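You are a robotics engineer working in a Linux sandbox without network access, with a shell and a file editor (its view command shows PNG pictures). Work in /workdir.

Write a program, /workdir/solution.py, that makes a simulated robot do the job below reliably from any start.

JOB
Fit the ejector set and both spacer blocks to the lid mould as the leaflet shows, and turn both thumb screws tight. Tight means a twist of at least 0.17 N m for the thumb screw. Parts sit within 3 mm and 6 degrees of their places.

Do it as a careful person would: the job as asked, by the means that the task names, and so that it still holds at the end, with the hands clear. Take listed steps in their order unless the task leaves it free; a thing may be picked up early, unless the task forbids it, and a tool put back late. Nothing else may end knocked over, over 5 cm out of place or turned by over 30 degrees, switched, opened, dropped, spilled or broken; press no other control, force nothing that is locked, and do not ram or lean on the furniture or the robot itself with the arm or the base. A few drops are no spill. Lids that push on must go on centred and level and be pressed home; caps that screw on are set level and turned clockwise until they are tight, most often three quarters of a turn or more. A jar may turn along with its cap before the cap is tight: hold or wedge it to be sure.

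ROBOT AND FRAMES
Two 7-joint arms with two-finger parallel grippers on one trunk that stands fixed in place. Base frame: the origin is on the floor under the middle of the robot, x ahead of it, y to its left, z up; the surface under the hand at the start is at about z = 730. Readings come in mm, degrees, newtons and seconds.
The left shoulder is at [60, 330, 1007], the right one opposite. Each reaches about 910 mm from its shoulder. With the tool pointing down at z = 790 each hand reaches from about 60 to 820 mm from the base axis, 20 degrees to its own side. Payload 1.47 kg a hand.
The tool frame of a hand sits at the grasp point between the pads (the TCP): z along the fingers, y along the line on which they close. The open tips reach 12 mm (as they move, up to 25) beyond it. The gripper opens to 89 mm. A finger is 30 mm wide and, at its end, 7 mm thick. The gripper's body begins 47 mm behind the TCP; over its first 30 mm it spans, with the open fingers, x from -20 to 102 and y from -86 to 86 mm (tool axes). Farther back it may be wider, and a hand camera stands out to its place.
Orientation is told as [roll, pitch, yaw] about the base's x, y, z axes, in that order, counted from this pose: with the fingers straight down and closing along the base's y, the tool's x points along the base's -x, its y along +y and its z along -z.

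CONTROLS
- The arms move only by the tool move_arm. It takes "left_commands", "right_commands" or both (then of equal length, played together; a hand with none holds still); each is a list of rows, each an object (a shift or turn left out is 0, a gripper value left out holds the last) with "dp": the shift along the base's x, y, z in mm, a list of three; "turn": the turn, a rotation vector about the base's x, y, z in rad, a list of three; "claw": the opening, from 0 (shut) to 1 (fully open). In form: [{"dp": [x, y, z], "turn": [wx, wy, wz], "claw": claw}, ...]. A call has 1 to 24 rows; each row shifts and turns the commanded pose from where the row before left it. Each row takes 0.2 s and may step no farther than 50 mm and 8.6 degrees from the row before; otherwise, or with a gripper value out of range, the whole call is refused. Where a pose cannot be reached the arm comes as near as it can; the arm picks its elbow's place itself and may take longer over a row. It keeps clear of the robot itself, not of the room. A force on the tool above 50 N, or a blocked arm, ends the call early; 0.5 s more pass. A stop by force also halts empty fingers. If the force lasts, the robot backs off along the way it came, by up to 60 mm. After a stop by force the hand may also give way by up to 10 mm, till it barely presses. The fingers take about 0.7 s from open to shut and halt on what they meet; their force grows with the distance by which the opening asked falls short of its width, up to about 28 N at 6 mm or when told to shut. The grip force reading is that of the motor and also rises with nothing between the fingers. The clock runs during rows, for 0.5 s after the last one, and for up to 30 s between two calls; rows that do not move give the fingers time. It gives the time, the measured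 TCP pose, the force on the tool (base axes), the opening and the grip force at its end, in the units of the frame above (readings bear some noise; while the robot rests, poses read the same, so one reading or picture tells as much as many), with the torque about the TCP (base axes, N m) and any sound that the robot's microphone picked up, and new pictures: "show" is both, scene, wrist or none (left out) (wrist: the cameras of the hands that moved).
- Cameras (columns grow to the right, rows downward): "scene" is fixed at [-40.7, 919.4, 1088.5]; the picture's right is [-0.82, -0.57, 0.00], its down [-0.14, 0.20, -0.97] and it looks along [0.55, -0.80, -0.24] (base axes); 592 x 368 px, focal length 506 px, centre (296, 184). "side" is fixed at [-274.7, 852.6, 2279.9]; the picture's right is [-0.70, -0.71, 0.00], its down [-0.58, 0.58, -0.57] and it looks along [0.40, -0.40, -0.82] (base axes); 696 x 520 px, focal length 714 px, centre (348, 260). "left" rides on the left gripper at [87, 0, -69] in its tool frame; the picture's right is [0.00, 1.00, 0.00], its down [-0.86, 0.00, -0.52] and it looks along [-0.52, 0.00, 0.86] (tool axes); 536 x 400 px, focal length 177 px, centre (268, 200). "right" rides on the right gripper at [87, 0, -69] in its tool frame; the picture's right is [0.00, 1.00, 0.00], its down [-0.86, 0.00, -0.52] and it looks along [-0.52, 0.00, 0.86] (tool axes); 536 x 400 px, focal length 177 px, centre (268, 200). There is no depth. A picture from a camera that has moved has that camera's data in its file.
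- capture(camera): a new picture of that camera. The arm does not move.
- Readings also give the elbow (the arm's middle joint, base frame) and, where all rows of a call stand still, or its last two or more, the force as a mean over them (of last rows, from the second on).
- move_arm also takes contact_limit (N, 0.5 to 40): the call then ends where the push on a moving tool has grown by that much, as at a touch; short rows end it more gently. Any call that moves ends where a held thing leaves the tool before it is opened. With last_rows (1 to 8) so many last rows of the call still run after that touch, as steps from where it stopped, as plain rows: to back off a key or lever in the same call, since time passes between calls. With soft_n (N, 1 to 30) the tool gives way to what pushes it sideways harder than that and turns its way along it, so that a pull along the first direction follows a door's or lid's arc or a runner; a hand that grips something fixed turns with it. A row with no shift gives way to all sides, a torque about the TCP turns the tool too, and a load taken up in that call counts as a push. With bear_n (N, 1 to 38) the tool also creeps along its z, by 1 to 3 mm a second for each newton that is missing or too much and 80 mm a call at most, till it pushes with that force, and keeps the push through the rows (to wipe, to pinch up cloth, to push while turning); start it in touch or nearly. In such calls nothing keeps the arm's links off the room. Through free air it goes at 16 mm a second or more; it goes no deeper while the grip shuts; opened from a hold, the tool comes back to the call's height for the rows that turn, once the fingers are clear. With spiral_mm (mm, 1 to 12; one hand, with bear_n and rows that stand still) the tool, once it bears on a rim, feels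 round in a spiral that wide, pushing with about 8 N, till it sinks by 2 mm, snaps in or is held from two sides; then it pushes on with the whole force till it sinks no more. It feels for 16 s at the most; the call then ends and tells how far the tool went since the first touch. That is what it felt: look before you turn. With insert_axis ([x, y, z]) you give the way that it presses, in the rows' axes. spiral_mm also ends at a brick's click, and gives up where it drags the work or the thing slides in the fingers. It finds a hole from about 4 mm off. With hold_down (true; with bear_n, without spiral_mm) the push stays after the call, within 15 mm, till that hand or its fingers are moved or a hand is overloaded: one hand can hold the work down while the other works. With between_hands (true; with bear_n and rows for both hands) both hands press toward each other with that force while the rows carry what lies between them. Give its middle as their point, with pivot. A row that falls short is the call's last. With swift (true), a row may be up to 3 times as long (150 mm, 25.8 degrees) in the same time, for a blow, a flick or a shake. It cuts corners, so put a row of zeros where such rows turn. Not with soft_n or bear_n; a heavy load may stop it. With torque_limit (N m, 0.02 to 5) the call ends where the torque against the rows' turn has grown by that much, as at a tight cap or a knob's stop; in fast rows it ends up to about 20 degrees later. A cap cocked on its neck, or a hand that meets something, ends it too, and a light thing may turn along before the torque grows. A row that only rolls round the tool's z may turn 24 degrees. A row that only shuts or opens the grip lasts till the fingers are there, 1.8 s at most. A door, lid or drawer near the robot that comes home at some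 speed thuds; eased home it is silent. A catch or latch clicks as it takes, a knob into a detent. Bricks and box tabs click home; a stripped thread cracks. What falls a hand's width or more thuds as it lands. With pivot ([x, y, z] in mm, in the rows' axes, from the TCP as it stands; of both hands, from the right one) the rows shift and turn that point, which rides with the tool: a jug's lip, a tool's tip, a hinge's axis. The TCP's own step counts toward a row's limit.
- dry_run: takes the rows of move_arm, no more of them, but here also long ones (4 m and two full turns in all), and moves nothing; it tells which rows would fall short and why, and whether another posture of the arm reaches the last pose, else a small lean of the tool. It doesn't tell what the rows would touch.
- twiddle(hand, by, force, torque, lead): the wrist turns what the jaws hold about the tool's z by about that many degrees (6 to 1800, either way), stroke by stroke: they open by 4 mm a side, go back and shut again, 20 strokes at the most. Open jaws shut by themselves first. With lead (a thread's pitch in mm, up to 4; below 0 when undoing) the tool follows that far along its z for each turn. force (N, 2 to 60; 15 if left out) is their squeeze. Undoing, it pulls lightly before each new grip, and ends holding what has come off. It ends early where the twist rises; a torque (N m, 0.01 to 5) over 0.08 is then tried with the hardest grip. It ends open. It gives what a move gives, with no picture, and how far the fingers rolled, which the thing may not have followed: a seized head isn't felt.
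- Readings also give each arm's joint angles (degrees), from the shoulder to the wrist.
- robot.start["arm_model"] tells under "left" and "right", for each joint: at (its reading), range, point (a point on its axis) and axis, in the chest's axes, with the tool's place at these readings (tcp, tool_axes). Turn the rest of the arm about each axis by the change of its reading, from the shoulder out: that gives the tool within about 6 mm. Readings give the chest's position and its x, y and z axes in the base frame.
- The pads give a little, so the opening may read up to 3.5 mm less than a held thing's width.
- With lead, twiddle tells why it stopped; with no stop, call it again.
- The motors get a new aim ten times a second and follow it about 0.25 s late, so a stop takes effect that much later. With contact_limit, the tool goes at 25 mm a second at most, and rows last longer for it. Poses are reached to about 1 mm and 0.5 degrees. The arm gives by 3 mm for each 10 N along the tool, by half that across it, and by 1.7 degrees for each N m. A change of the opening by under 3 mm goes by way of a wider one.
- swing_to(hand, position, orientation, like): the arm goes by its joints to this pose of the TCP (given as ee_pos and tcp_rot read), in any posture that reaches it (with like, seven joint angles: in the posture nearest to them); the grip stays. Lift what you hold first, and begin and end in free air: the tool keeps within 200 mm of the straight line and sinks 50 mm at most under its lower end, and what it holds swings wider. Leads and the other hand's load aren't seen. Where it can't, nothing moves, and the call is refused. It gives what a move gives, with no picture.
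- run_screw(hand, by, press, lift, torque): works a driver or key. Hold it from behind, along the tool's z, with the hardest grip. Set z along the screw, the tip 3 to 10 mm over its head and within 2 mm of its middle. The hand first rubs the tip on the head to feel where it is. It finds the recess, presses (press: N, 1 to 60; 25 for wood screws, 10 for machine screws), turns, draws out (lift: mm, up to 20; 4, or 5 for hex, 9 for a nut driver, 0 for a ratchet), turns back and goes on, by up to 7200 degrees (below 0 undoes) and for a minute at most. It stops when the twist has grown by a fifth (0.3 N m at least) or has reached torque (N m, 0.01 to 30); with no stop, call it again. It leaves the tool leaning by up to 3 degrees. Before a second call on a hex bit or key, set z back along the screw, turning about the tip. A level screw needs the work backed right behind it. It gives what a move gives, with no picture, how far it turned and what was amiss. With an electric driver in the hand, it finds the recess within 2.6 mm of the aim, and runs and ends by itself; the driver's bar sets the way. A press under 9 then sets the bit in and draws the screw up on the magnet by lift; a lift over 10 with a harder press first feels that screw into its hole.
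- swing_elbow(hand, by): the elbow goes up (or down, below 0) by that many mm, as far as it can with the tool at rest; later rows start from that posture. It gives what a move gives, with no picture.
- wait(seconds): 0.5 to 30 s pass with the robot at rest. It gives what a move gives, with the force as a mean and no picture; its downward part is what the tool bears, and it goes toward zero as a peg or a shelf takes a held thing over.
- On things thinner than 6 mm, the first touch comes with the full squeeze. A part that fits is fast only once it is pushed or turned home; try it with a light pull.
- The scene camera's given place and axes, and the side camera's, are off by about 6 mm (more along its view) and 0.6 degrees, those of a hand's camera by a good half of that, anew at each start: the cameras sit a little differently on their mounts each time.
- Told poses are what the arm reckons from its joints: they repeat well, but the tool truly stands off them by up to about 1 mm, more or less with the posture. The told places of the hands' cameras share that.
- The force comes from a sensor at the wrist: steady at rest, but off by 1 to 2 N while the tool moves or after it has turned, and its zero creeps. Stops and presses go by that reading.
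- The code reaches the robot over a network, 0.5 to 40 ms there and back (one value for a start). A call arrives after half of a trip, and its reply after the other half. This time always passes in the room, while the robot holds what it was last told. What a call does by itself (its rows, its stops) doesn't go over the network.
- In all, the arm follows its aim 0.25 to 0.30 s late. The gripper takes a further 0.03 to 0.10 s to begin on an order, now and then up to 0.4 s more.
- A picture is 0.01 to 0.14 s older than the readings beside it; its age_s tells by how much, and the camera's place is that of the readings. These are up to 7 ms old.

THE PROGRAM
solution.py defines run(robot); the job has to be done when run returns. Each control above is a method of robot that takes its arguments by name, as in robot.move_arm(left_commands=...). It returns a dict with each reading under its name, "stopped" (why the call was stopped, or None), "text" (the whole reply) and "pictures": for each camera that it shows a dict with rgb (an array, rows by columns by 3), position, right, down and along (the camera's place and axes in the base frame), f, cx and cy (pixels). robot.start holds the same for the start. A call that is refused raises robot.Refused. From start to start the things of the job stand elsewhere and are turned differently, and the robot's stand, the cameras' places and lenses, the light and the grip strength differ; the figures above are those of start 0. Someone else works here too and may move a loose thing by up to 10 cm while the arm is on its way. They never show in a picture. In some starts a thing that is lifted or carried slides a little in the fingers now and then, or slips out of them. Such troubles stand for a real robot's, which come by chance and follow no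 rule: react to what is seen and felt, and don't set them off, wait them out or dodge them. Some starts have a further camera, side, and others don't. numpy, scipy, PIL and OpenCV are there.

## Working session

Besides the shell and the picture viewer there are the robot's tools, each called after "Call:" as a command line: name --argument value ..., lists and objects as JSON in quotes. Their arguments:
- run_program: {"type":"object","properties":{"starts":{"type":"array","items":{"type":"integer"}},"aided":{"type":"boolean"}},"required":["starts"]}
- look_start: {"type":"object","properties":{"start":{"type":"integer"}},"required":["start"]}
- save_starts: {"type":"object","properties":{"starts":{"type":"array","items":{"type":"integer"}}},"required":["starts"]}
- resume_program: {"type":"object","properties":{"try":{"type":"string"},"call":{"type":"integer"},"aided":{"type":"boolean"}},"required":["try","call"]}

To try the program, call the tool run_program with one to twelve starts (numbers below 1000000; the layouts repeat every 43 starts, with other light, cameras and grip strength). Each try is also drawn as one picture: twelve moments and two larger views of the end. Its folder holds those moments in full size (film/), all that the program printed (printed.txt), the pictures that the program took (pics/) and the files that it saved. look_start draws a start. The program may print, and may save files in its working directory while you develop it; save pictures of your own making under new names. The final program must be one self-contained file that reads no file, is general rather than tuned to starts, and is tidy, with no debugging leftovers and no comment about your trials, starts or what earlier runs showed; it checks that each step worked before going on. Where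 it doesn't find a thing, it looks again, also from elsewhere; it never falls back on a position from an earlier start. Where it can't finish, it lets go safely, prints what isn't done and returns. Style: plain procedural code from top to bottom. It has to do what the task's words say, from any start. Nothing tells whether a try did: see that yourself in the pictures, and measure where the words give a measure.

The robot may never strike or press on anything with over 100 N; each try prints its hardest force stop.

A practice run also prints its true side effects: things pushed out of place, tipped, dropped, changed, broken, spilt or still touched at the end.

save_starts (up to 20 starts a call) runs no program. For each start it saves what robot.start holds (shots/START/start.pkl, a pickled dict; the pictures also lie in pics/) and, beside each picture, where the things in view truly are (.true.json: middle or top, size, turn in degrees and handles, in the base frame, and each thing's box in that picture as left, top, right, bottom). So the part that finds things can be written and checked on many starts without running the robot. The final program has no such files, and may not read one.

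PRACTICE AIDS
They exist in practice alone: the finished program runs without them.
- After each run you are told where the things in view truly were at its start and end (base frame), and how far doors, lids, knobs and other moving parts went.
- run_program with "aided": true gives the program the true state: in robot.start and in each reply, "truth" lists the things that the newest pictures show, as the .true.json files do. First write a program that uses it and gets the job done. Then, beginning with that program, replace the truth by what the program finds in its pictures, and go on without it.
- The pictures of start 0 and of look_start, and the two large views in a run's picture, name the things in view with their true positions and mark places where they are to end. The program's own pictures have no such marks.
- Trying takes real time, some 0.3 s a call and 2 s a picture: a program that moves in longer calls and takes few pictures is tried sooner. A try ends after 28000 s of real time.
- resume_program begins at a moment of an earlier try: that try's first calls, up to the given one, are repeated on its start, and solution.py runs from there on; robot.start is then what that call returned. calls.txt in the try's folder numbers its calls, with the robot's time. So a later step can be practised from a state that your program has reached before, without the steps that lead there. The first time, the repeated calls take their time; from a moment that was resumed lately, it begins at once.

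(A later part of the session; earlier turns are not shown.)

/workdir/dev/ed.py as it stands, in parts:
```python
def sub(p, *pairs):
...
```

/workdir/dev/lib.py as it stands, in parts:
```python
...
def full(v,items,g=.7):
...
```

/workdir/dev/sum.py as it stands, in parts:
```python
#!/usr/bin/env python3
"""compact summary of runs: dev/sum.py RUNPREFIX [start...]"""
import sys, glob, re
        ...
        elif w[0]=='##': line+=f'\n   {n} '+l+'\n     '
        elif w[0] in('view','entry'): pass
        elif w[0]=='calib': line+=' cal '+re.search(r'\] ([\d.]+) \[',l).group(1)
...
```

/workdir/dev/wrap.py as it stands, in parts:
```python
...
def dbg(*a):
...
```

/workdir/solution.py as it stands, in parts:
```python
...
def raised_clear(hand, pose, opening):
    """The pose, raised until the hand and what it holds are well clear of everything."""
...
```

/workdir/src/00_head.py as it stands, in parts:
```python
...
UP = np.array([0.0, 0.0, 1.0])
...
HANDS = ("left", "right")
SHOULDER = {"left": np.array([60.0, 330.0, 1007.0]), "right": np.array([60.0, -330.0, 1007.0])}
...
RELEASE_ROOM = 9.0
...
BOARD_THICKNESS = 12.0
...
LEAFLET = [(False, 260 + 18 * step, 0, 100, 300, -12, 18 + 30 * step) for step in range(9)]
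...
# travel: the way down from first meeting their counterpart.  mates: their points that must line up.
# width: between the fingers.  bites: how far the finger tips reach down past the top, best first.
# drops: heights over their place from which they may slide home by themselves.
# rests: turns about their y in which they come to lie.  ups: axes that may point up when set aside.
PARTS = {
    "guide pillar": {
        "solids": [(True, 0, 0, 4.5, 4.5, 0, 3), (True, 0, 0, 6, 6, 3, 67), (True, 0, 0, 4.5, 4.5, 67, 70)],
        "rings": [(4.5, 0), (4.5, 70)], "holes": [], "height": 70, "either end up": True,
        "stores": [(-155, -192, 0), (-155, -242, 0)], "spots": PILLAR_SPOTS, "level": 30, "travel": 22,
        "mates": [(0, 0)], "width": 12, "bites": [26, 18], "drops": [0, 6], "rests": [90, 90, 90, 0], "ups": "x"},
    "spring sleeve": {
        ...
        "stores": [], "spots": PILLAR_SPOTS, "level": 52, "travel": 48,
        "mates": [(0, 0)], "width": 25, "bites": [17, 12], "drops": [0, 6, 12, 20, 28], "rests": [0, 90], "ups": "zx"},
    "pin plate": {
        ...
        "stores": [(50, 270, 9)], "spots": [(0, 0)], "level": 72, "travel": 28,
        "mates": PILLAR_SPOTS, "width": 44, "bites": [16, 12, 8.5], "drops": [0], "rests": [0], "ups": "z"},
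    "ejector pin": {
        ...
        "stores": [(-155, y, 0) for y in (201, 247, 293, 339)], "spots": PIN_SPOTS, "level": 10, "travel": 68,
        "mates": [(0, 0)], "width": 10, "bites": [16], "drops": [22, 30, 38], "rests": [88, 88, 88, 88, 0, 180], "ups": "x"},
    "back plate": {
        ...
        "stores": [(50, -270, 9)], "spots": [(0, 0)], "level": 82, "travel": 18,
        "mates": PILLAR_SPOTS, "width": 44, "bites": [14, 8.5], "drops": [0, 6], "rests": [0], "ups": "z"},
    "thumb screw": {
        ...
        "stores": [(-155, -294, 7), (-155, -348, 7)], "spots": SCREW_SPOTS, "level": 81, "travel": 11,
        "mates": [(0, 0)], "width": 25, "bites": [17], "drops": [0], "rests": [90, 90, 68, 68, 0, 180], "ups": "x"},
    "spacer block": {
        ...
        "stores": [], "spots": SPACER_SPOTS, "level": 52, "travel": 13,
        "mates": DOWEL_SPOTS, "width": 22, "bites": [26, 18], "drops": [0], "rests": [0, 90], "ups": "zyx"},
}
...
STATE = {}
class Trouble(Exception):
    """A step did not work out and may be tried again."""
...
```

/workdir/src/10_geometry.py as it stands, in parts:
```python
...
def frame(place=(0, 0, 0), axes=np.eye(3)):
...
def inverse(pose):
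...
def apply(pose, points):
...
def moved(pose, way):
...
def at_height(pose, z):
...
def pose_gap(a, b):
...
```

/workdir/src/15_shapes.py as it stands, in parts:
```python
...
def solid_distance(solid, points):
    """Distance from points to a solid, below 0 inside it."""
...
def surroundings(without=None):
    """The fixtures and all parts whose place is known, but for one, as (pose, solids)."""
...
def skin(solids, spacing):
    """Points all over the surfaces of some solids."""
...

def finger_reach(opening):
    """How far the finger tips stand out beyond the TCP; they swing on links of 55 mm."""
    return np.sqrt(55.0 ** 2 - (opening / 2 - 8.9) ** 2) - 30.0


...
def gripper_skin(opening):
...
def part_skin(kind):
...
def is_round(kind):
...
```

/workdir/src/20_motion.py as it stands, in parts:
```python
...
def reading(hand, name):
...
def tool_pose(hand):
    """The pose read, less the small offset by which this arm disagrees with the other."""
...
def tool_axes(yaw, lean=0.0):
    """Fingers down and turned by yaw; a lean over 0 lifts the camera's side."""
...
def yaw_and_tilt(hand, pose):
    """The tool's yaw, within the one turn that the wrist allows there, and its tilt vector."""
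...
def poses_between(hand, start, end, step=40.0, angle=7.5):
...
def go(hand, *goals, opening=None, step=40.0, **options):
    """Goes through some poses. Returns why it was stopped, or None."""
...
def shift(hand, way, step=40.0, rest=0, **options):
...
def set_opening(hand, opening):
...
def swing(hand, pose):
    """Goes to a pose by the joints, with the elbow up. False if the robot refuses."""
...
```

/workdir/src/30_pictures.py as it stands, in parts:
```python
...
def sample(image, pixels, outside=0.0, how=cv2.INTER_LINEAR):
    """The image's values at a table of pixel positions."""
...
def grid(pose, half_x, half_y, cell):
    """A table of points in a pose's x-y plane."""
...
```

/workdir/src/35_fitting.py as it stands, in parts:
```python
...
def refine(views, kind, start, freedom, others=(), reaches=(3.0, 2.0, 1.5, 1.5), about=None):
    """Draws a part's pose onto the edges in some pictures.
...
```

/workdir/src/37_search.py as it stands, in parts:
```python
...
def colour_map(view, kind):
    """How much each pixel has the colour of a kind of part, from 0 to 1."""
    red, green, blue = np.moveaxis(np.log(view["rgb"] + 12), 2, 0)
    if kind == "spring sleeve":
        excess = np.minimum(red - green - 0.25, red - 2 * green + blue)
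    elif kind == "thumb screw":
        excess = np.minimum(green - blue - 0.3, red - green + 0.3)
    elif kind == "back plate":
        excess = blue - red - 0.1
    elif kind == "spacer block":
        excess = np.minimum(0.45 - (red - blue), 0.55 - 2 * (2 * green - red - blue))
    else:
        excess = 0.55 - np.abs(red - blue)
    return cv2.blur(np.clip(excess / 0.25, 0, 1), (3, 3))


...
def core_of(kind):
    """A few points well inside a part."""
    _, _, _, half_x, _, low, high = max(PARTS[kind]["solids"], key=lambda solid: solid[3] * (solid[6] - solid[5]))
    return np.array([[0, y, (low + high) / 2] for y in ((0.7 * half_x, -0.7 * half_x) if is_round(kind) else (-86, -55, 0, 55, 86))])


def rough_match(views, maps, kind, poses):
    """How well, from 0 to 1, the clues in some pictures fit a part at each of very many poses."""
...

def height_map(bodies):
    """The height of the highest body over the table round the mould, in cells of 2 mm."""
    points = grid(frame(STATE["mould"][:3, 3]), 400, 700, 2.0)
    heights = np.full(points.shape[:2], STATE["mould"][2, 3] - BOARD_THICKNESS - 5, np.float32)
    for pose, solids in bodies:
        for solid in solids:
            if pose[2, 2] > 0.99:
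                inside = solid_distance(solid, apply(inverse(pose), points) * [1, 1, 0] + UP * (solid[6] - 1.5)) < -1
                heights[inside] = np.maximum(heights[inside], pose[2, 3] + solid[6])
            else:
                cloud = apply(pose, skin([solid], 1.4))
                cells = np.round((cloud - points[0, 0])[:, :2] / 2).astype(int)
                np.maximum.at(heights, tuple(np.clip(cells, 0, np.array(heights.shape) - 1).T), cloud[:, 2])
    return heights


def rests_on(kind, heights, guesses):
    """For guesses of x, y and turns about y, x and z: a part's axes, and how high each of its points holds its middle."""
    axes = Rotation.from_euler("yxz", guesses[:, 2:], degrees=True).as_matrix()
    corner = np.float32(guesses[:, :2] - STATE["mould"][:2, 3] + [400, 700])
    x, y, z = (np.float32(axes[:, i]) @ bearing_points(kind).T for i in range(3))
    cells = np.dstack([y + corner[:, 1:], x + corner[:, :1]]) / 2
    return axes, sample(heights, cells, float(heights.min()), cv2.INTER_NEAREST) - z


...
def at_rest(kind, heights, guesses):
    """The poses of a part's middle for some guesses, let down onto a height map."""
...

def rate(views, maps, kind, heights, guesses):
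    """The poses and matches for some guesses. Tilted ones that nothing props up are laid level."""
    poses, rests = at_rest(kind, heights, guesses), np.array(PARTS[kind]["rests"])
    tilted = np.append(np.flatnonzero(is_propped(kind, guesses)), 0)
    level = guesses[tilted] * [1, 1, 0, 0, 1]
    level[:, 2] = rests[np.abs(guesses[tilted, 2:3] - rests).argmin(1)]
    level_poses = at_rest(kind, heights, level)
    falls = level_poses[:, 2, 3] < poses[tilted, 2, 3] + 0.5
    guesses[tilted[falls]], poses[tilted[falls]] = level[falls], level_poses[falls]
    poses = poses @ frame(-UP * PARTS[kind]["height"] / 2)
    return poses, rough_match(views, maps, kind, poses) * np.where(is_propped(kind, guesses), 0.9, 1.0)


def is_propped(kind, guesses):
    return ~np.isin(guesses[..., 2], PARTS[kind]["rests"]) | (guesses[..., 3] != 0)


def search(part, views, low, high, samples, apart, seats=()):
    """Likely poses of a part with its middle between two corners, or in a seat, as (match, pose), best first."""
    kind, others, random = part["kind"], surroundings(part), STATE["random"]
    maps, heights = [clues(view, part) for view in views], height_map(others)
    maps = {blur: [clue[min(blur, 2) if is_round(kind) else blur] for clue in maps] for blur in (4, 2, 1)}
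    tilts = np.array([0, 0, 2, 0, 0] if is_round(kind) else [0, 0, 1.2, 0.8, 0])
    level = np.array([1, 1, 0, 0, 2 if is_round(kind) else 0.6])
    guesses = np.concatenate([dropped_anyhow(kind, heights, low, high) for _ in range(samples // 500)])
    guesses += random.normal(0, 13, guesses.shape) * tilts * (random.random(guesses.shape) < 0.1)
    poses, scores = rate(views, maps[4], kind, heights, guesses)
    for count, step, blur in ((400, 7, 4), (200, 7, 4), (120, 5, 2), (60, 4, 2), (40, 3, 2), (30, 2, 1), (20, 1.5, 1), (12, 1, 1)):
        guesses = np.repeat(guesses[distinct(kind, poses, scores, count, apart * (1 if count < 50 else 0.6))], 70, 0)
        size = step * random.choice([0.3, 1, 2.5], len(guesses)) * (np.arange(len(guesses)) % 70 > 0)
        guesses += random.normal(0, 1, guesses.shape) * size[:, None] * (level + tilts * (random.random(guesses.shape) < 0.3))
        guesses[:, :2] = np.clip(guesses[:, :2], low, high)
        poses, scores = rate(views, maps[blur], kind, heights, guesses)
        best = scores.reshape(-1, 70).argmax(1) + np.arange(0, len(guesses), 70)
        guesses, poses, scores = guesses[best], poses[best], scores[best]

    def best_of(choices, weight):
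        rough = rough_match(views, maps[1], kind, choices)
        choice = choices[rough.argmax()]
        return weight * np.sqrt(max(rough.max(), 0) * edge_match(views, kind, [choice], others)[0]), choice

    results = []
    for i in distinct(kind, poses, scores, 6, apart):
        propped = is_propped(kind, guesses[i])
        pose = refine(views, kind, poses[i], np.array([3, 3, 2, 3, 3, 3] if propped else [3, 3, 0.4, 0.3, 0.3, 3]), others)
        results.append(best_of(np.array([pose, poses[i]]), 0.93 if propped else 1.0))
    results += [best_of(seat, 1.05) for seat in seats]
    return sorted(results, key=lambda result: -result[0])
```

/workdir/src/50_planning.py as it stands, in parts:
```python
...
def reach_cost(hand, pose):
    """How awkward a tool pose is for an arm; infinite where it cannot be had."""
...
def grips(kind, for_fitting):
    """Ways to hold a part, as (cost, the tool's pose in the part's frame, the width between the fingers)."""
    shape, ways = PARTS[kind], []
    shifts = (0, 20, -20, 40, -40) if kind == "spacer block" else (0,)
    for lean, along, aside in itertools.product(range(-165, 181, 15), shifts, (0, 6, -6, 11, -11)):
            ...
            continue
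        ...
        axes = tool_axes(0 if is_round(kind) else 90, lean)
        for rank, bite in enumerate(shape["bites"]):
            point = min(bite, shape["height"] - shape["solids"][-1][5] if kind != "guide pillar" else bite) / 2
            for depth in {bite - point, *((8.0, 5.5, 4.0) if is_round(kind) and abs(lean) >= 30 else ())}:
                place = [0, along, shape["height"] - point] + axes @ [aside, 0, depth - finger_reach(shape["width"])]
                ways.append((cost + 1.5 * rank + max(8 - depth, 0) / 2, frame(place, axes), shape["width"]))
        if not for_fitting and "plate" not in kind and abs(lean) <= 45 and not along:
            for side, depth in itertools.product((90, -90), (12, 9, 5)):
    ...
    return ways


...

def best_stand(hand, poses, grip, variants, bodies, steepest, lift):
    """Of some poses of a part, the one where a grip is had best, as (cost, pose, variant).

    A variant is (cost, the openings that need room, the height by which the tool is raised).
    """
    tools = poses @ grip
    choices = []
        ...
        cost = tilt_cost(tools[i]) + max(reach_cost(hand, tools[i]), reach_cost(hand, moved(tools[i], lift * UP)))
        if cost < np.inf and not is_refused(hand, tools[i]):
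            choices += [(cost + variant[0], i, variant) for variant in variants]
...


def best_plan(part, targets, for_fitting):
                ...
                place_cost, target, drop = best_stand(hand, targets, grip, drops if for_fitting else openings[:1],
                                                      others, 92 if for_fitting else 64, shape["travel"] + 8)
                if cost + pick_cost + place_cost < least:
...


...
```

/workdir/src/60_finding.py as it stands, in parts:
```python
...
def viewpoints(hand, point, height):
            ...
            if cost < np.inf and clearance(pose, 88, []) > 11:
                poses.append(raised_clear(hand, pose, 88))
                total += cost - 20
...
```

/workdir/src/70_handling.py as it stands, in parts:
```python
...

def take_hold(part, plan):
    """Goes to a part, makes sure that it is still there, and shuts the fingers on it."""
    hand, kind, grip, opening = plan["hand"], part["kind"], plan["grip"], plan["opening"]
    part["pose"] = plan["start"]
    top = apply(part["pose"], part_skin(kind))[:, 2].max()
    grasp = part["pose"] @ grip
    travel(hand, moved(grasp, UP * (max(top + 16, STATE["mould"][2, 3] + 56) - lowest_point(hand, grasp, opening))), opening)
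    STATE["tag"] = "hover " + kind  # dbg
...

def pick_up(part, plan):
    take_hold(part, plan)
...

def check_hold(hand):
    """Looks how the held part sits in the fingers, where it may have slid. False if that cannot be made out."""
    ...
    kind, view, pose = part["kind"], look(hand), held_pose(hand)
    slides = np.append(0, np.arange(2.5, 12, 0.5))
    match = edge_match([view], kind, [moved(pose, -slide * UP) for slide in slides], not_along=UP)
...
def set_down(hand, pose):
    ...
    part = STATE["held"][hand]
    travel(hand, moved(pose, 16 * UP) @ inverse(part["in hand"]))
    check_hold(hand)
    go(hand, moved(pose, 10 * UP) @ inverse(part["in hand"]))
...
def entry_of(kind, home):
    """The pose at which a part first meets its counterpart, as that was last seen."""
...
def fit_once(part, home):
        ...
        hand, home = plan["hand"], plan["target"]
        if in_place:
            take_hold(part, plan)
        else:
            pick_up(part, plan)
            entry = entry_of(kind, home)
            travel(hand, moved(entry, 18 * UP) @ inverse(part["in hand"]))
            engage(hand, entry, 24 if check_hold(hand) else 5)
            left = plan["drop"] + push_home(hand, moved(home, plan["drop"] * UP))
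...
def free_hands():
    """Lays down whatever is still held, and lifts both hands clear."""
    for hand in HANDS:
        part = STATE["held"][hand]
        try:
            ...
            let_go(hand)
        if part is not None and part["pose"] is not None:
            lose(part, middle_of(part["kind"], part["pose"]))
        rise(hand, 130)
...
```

```bash
cd /workdir && cat > src/55_travel.py <<'EOF'
# ---------------------------------------------------------------- getting about

def skyline(without=None):
    """The heights that a moving hand has to stay above: close over the board, with more room over other things."""
    heights = ndimage.maximum_filter(height_map(surroundings(without) + [(STATE["mould"], LEAFLET)]), 11)
    return heights + np.where(heights < STATE["mould"][2, 3] + 1, 9, 15).astype(np.float32)


def clear_heights(poses, cloud, heights):
    """For each of some poses, the least z at which points that ride with it stay above a height map."""
    poses = np.array(poses)
    points = cloud @ poses[:, :3, :3].transpose(0, 2, 1) + poses[:, None, :3, 3]
    return poses[:, 2, 3] + (height_under(heights, points[..., :2]) - points[..., 2]).max(1)


def lowest_point(pose, opening):
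    return apply(pose, gripper_skin(opening))[:, 2].min()


def follow(hand, poses, goal, step, opening=None):
    """Goes straight up to the first of some poses, through them, and straight down to a goal."""
    stopped = go(hand, poses[0], step=step / 2) if poses[0][2, 3] > tool_pose(hand)[2, 3] + 1 else None
    stopped = stopped or go(hand, *poses[1:], opening=opening, step=step)
    if not stopped and max(pose_gap(tool_pose(hand), poses[-1])) > 20:
        stopped = "the pose is out of reach"
    if not stopped and poses[-1][2, 3] > goal[2, 3] + 1:
        stopped = go(hand, goal, step=step / 2)
    if stopped:
        raise Trouble(f"the {hand} arm did not get there: {stopped}")


def travel(hand, goal, opening):
    """Takes an empty hand to a pose, high enough to pass over a part whose place is not known."""
    poses = [tool_pose(hand)] + poses_between(hand, tool_pose(hand), goal, 36.0, 7.0)
    cloud = np.concatenate([gripper_skin(opening), gripper_skin(round(float(reading(hand, "width"))))])
    needed = clear_heights(poses, cloud, np.maximum(skyline(), float(STATE["mould"][2, 3] + 115)))
    needed = ndimage.maximum_filter1d(np.maximum(needed, [pose[2, 3] for pose in poses]), 3)
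    heights = np.minimum(np.maximum.accumulate(needed), np.maximum.accumulate(needed[::-1])[::-1])
    follow(hand, list(map(at_height, poses, heights)), goal, 48.0, opening)


def carry(hand, place):
    """Carries the held part to a pose: low, and by the way on which a fall would do the least harm."""
    part, start = STATE["held"][hand], tool_pose(hand)
    goal, body = place @ inverse(part["in hand"]), apply(part["in hand"], part_skin(part["kind"]))
    cloud, heights = np.concatenate([gripper_skin(part["width"]), body]), skyline(part)
    ground = ndimage.minimum_filter(height_map(surroundings(part), 150.0), 17)
    turns = [start] + poses_between(hand, start, goal)

    def way_by(corner, points):
        poses = [start] + poses_between(hand, start, corner, 18.0, 7.0) + poses_between(hand, corner, at_height(goal, start[2, 3]), 18.0, 7.0)
        needed = clear_heights(poses, points, heights)
        needed[[0, -1]] = np.maximum(needed[[0, -1]], [start[2, 3], goal[2, 3]])
        needed = ndimage.grey_closing(ndimage.maximum_filter1d(needed, 3), 3)
        poses = np.array(list(map(at_height, poses, needed)))
        middles = (poses @ np.append(body.mean(0), 1))[:, None, :2]
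        falls = (poses[:, 2, :3] @ body.T).min(1) + needed - height_under(ground, middles)[:, 0]
        return ((falls + 15) ** 1.5 * (1 + np.abs(np.gradient(needed)) / 25)).sum(), poses

    corners = [frame([*(start[:2, 3] + share * (goal - start)[:2, 3] + [x, y]), start[2, 3]], turns[turned][:3, :3])
               for share, x, y, turned in itertools.product((0.3, 0.8), range(-120, 121, 30), range(-120, 121, 40), (0, len(turns) // 2, -1))]
    corners.sort(key=lambda corner: way_by(corner, cloud[::7])[0])
    for corner in corners:
        poses = way_by(corner, cloud)[1]
        if all(reach_cost(hand, pose) < np.inf for pose in poses[2:-2]):
            break
    else:
        poses = way_by(turns[len(turns) // 2], cloud)[1]
    dbg("carry", len(poses), round(way_by(corner, cloud)[0]), round(way_by(turns[len(turns) // 2], cloud)[0]), (corner - STATE["mould"])[:2, 3].round())
    follow(hand, poses, goal, 26.0)


def rise(hand, height):
    """Lifts the lowest point of a hand to a height over the board, unless it is higher."""
    way = STATE["mould"][2, 3] + height - lowest_point(tool_pose(hand), 40)
    if way > 2:
        shift(hand, way * UP, step=25.0)


def park(hand):
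    """Takes a hand up and out to its own side, unless it is there."""
    side = np.sign(SHOULDER[hand][1])
    pose = frame([340, side * max(420, side * STATE["mould"][1, 3] + 400), 1000], tool_axes(180))
    if pose_gap(tool_pose(hand), pose)[0] > 20:
        rise(hand, max(140, height_map(surroundings()).max() + 15 - STATE["mould"][2, 3]))
        go(hand, pose)


def take_turn(hand):
    """Parks the other hand, and brings this arm's elbow back up if it has strayed."""
    park(HANDS[1 - HANDS.index(hand)])
    if np.abs(reading(hand, "joint angles")[[2, 4]]).max() > 65:
        rise(hand, 205)
        pose = frame([470, np.sign(SHOULDER[hand][1]) * 250, 1010], tool_axes(180))
        go(hand, pose)
        swing(hand, pose)


EOF
python3 - <<'EOF'
import sys,re;sys.path.insert(0,'dev')
from ed import sub
s=open('src/37_search.py').read()
a=s.index('def height_map');b=s.index('def rests_on')
s=s[:a]+s[b:]
a=s.index('def rate(');b=s.index('def is_propped')
s=s[:a]+'''def rate(views, maps, kind, heights, guesses):
    """The poses for some guesses, their matches, and how likely they are: a tilt needs something to prop it up."""
    poses, rests = at_rest(kind, heights, guesses), np.array(PARTS[kind]["rests"])
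    tilted = np.flatnonzero(is_propped(kind, guesses))
    tilts = guesses[tilted] * [0, 0, 1, 1, 0]
    tilts[:, 2] -= rests[np.abs(tilts[:, 2:3] - rests).argmin(1)]
    likely = np.ones(len(poses))
    likely[tilted] = 0.93
    for axis in (2, 3):
        eased = at_rest(kind, heights, guesses[tilted] - np.clip(tilts, -6, 6) * (np.arange(5) == axis))
        likely[tilted[eased[:, 2, 3] < poses[tilted, 2, 3] - 0.7]] = 0.6
    poses = poses @ frame(-UP * PARTS[kind]["height"] / 2)
    return poses, rough_match(views, maps, kind, poses) * likely, likely


'''+s[b:]
open('src/37_search.py','w').write(s)
sub('src/37_search.py','''    corner = np.float32(guesses[:, :2] - STATE["mould"][:2, 3] + [400, 700])
''','','''    cells = np.dstack([y + corner[:, 1:], x + corner[:, :1]]) / 2
    return axes, sample(heights, cells, float(heights.min()), cv2.INTER_NEAREST) - z
''','''    return axes, height_under(heights, np.dstack([x, y]) + np.float32(guesses[:, None, :2])) - z
''','poses, scores = rate(views, maps[4]','poses, scores, likely = rate(views, maps[4]','poses, scores = rate(views, maps[blur]','poses, scores, likely = rate(views, maps[blur]',
'guesses, poses, scores = guesses[best], poses[best], scores[best]','guesses, poses, scores, likely = guesses[best], poses[best], scores[best], likely[best]',
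'''        propped = is_propped(kind, guesses[i])
        pose = refine(views, kind, poses[i], np.array([3, 3, 2, 3, 3, 3] if propped else''','''        pose = refine(views, kind, poses[i], np.array([3, 3, 2, 3, 3, 3] if likely[i] < 1 else''','0.93 if propped else 1.0','likely[i]',
'''    tilted = np.flatnonzero(is_propped(kind, guesses))
''','''    tilted = np.flatnonzero(~np.isin(guesses[:, 2], rests) | (guesses[:, 3] != 0))
''','''def is_propped(kind, guesses):
    return ~np.isin(guesses[..., 2], PARTS[kind]["rests"]) | (guesses[..., 3] != 0)


''','','''    elif kind == "spacer block":
''','''    elif kind == "ejector pin":
        around = cv2.medianBlur(view["rgb"][..., 1].astype(np.uint8), 31).astype(np.float32)
        excess = np.abs(np.log(around + 12) - green) - 0.15
    elif kind == "spacer block":
''','''    _, _, _, half_x, _, low, high = max(PARTS[kind]["solids"], key=lambda solid: solid[3] * (solid[6] - solid[5]))''','''    _, _, _, half_x, _, low, high = max(PARTS[kind]["solids"], key=lambda solid: solid[3])''',
'"""A few points well inside a part."""','"""A few points well inside the widest piece of a part."""')
sub('src/15_shapes.py','''def finger_reach(opening):''','''def cells_of(places):
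    """Row and column in a height map for some x and y."""
    return (places - np.float32(STATE["mould"][:2, 3] - [400, 700])) / 2


def height_map(bodies, drop=5.0):
    """The height of the highest of some bodies round the mould, in cells of 2 mm; beside the table it drops."""
    points = grid(frame(STATE["mould"][:3, 3]), 400, 700, 2.0)
    heights = np.full(points.shape[:2], STATE["mould"][2, 3] - BOARD_THICKNESS - drop, np.float32)
    for pose, solids in bodies:
        for solid in solids:
            cloud = apply(pose, skin([(False, *solid[1:])], 5000.0) if pose[2, 2] > 0.999 else skin([solid], 1.4))
            cells = np.clip(np.round(cells_of(cloud[:, :2])).astype(int), 0, np.array(heights.shape) - 1)
            if pose[2, 2] > 0.999:
                window = tuple(map(slice, cells.min(0), cells.max(0) + 1))
                inside = solid_distance(solid, apply(inverse(pose), points[window]) * [1, 1, 0] + UP * (solid[6] - 1.5)) < -1
                np.maximum(heights[window], pose[2, 3] + solid[6], out=heights[window], where=inside)
            else:
                np.maximum.at(heights, tuple(cells.T), cloud[:, 2])
    return heights


def height_under(heights, places):
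    return sample(heights, cells_of(places)[..., ::-1], float(heights.min()), cv2.INTER_NEAREST)


def finger_reach(opening):''')
sub('src/60_finding.py','poses.append(raised_clear(hand, pose, 88))','poses.append(at_height(pose, max(pose[2, 3], *clear_heights([pose], gripper_skin(88), skyline()))))')
s=open('src/70_handling.py').read()
s=re.sub(r'lowest_point\(hand, ','lowest_point(',s)
a=s.index('def pick_up');b=s.index('def check_hold');s=s[:a]+s[b:]
open('src/70_handling.py','w').write(s)
sub('src/70_handling.py','''    travel(hand, moved(pose, 16 * UP) @ inverse(part["in hand"]))
''','''    carry(hand, moved(pose, 14 * UP))
''','''        if in_place:
            take_hold(part, plan)
        else:
            pick_up(part, plan)
            entry = entry_of(kind, home)
            travel(hand, moved(entry, 18 * UP) @ inverse(part["in hand"]))
''','''        take_hold(part, plan)
        if not in_place:
            entry = entry_of(kind, home)
            carry(hand, moved(entry, 16 * UP))
''','pick_up(part, plan)','take_hold(part, plan)','np.arange(2.5, 12, 0.5)','np.arange(2.5, 16, 0.5)',
'''        if part is not None and part["pose"] is not None:
''','''        elif reading(hand, "width") > 2 and reading(hand, "grasp_force") > 3:
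            set_opening(hand, reading(hand, "width") + RELEASE_ROOM)
        if part is not None and part["pose"] is not None:
''')
# planner
sub('src/50_planning.py','''        for rank, bite in enumerate(shape["bites"]):
            point = min(bite, shape["height"] - shape["solids"][-1][5] if kind != "guide pillar" else bite) / 2
            for depth in {bite - point, *((8.0, 5.5, 4.0) if is_round(kind) and abs(lean) >= 30 else ())}:
                place = [0, along, shape["height"] - point] + axes @ [aside, 0, depth - finger_reach(shape["width"])]
                ways.append((cost + 1.5 * rank + max(8 - depth, 0) / 2, frame(place, axes), shape["width"]))
''','''        for rank, (height, width, reach) in enumerate(shape["holds"] + ([] if for_fitting else shape["other holds"])):
            for depth in {reach, *((8.0, 5.5, 4.0, 2.8) if is_round(kind) and abs(lean) >= 30 else ())}:
                place = [0, along, height] + axes @ [aside, 0, depth - finger_reach(width)]
                ways.append((cost + 1.5 * rank + max(16 / depth - 2, 0), frame(place, axes), width))
''','def best_stand(hand, poses, grip, variants, bodies, steepest, lift):','def best_stand(hand, poses, grip, variants, bodies, steepest, lift, like=None):',
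'''the height by which the tool is raised).
''','''the height by which the tool is raised).
    It is better for the tool to be turned like the pose `like`.
''','''        if cost < np.inf and not is_refused''','''        if like is not None:
            cost += abs(yaw_and_tilt(hand, tools[i])[0] - yaw_and_tilt(hand, like)[0]) / 100
        if cost < np.inf and not is_refused''','''        for hand in HANDS:
            pick_cost, start, opening = best_stand(hand, starts, grip,''','''        for hand, choices in itertools.product(HANDS, [starts] if is_round(kind) else starts[:, None]):
            pick_cost, start, opening = best_stand(hand, choices, grip,''','shape["travel"] + 8)','shape["travel"] + 8, start @ grip)')
sub('src/00_head.py','''# width: between the fingers.  bites: how far the finger tips reach down past the top, best first.
''','''# holds: for fitting, best first, as (height on the part, width there, reach of the finger tips past it).
# other holds: further ones, for getting them out of a tight spot.
''','"width": 12, "bites": [26, 18], ','"holds": [(57, 12, 13), (61, 12, 9)], "other holds": [(35, 12, 8)],\n        ',
'"width": 25, "bites": [17, 12], ','"holds": [(11.5, 25, 8.5), (14, 25, 6)], "other holds": [],\n        ',
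'"width": 44, "bites": [16, 12, 8.5], ','"holds": [(5, 44, 11), (5, 44, 7), (5.7, 44, 4.2)], "other holds": [],\n        ',
'"width": 10, "bites": [16], ','"holds": [(70, 10, 14)], "other holds": [(48, 5, 8), (22, 5, 8)],\n        ',
'"width": 44, "bites": [14, 8.5], ','"holds": [(5, 44, 9), (5.7, 44, 4.2)], "other holds": [],\n        ',
'"width": 25, "bites": [17], ','"holds": [(31.5, 25, 10.5)], "other holds": [(18, 11, 8), (21.5, 11, 0.5)],\n        '.replace(', (21.5, 11, 0.5)',''),
'"width": 22, "bites": [26, 18], ','"holds": [(35, 22, 13), (39, 22, 9)], "other holds": [],\n        ')
sub('dev/sum.py',"in('view','entry')","in('view','entry','carry')")
EOF
dev/build.sh; (python3 dev/tsearch.py 1 013_start12:10,16,17,18,28,29 013_start28:14,15,16,17,20,21,33,34 > /tmp/a.txt &  python3 dev/tsearch.py 1 013_start15:14,15,16,17,27,28,12,13 013_start14:12 012_start28:2,3 012_start1:10,11 >/tmp/b.txt; wait); cat /tmp/a.txt /tmp/b.txt
```

```text
013_start12 10 pin plate 0.48/0 0.43/352 21s
013_start12 16 ejector pin 0.41/364 0.39/370 15s
013_start12 17 ejector pin 0.37/299 0.33/316 5s
013_start12 18 ejector pin 0.34/364 0.33/364 5s
013_start12 28 ejector pin 0.42/301 0.39/375 17s
013_start12 29 ejector pin 0.37/300 0.34/310 7s
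013_start28 14 ejector pin 0.42/1 0.34/4 14s
013_start28 15 ejector pin 0.51/1 0.40/2 7s
013_start28 16 ejector pin 0.49/1 0.34/13 16s
013_start28 17 ejector pin 0.53/0 0.37/4 6s
013_start28 20 ejector pin 0.55/0 0.25/86 13s
013_start28 21 ejector pin 0.53/0 0.34/10 7s
013_start28 33 thumb screw 0.41/2 0.34/20 17s
013_start28 34 thumb screw 0.46/1 0.25/18 5s
013_start15 14 ejector pin 0.54/0 0.44/16 16s
013_start15 15 ejector pin 0.50/0 0.38/15 4s
013_start15 16 ejector pin 0.46/1 0.44/1 12s
013_start15 17 ejector pin 0.45/2 0.34/1 6s
013_start15 27 thumb screw 0.29/4 0.26/12 17s
013_start15 28 thumb screw 0.49/1 0.36/24 7s
013_start15 12 spring sleeve 0.67/0 0.42/3 13s
013_start15 13 spring sleeve 0.70/0 0.40/3 4s
013_start14 12 pin plate 0.46/101 0.42/102 20s
012_start28 2 spacer block 0.60/2 0.42/283 22s
012_start28 3 spacer block 0.69/2 0.37/6 6s
012_start1 10 thumb screw 0.39/1 0.33/12 15s
012_start1 11 thumb screw 0.47/1 0.30/11 6s
```

```bash
cd /workdir && ls && wc -l src/* && ls dev runs | head -100
```

```text
__pycache__
dev
pics
runs
shots
solution.py
src
start0
  131 src/00_head.py
   53 src/10_geometry.py
  203 src/15_shapes.py
  119 src/20_motion.py
   66 src/30_pictures.py
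  120 src/35_fitting.py
  195 src/37_search.py
   81 src/40_calibrate.py
  166 src/50_planning.py
   98 src/55_travel.py
  152 src/60_finding.py
  313 src/70_handling.py
   33 src/90_run.py
 1730 total
dev:
a.png
b.png
ba.py
base0.py
build.sh
c.png
ed.py
layouts.py
lib.py
lint.py
ma.png
marks.py
mb.png
ms.png
sum.py
t.py
tmatch.py
tmoved.py
tpin.py
tplan.py
tsearch.py
tshow.py
tsurvey.py
u.py
views.py
where.py
wrap.py
x1.py
x2.py
x_common.py
x_drop.py

runs:
009_start3
009_start38
009_start4
009_start5
009_start6
009_start7
010_start10
010_start4
010_start7
010_start9
011_start1
011_start16
011_start2
011_start20
011_start28
011_start29
011_start30
011_start36
011_start37
011_start41
012_start1
012_start2
012_start28
012_start29
012_start36
012_start37
012_start41
013_start11
013_start12
013_start13
013_start14
013_start15
013_start28
```

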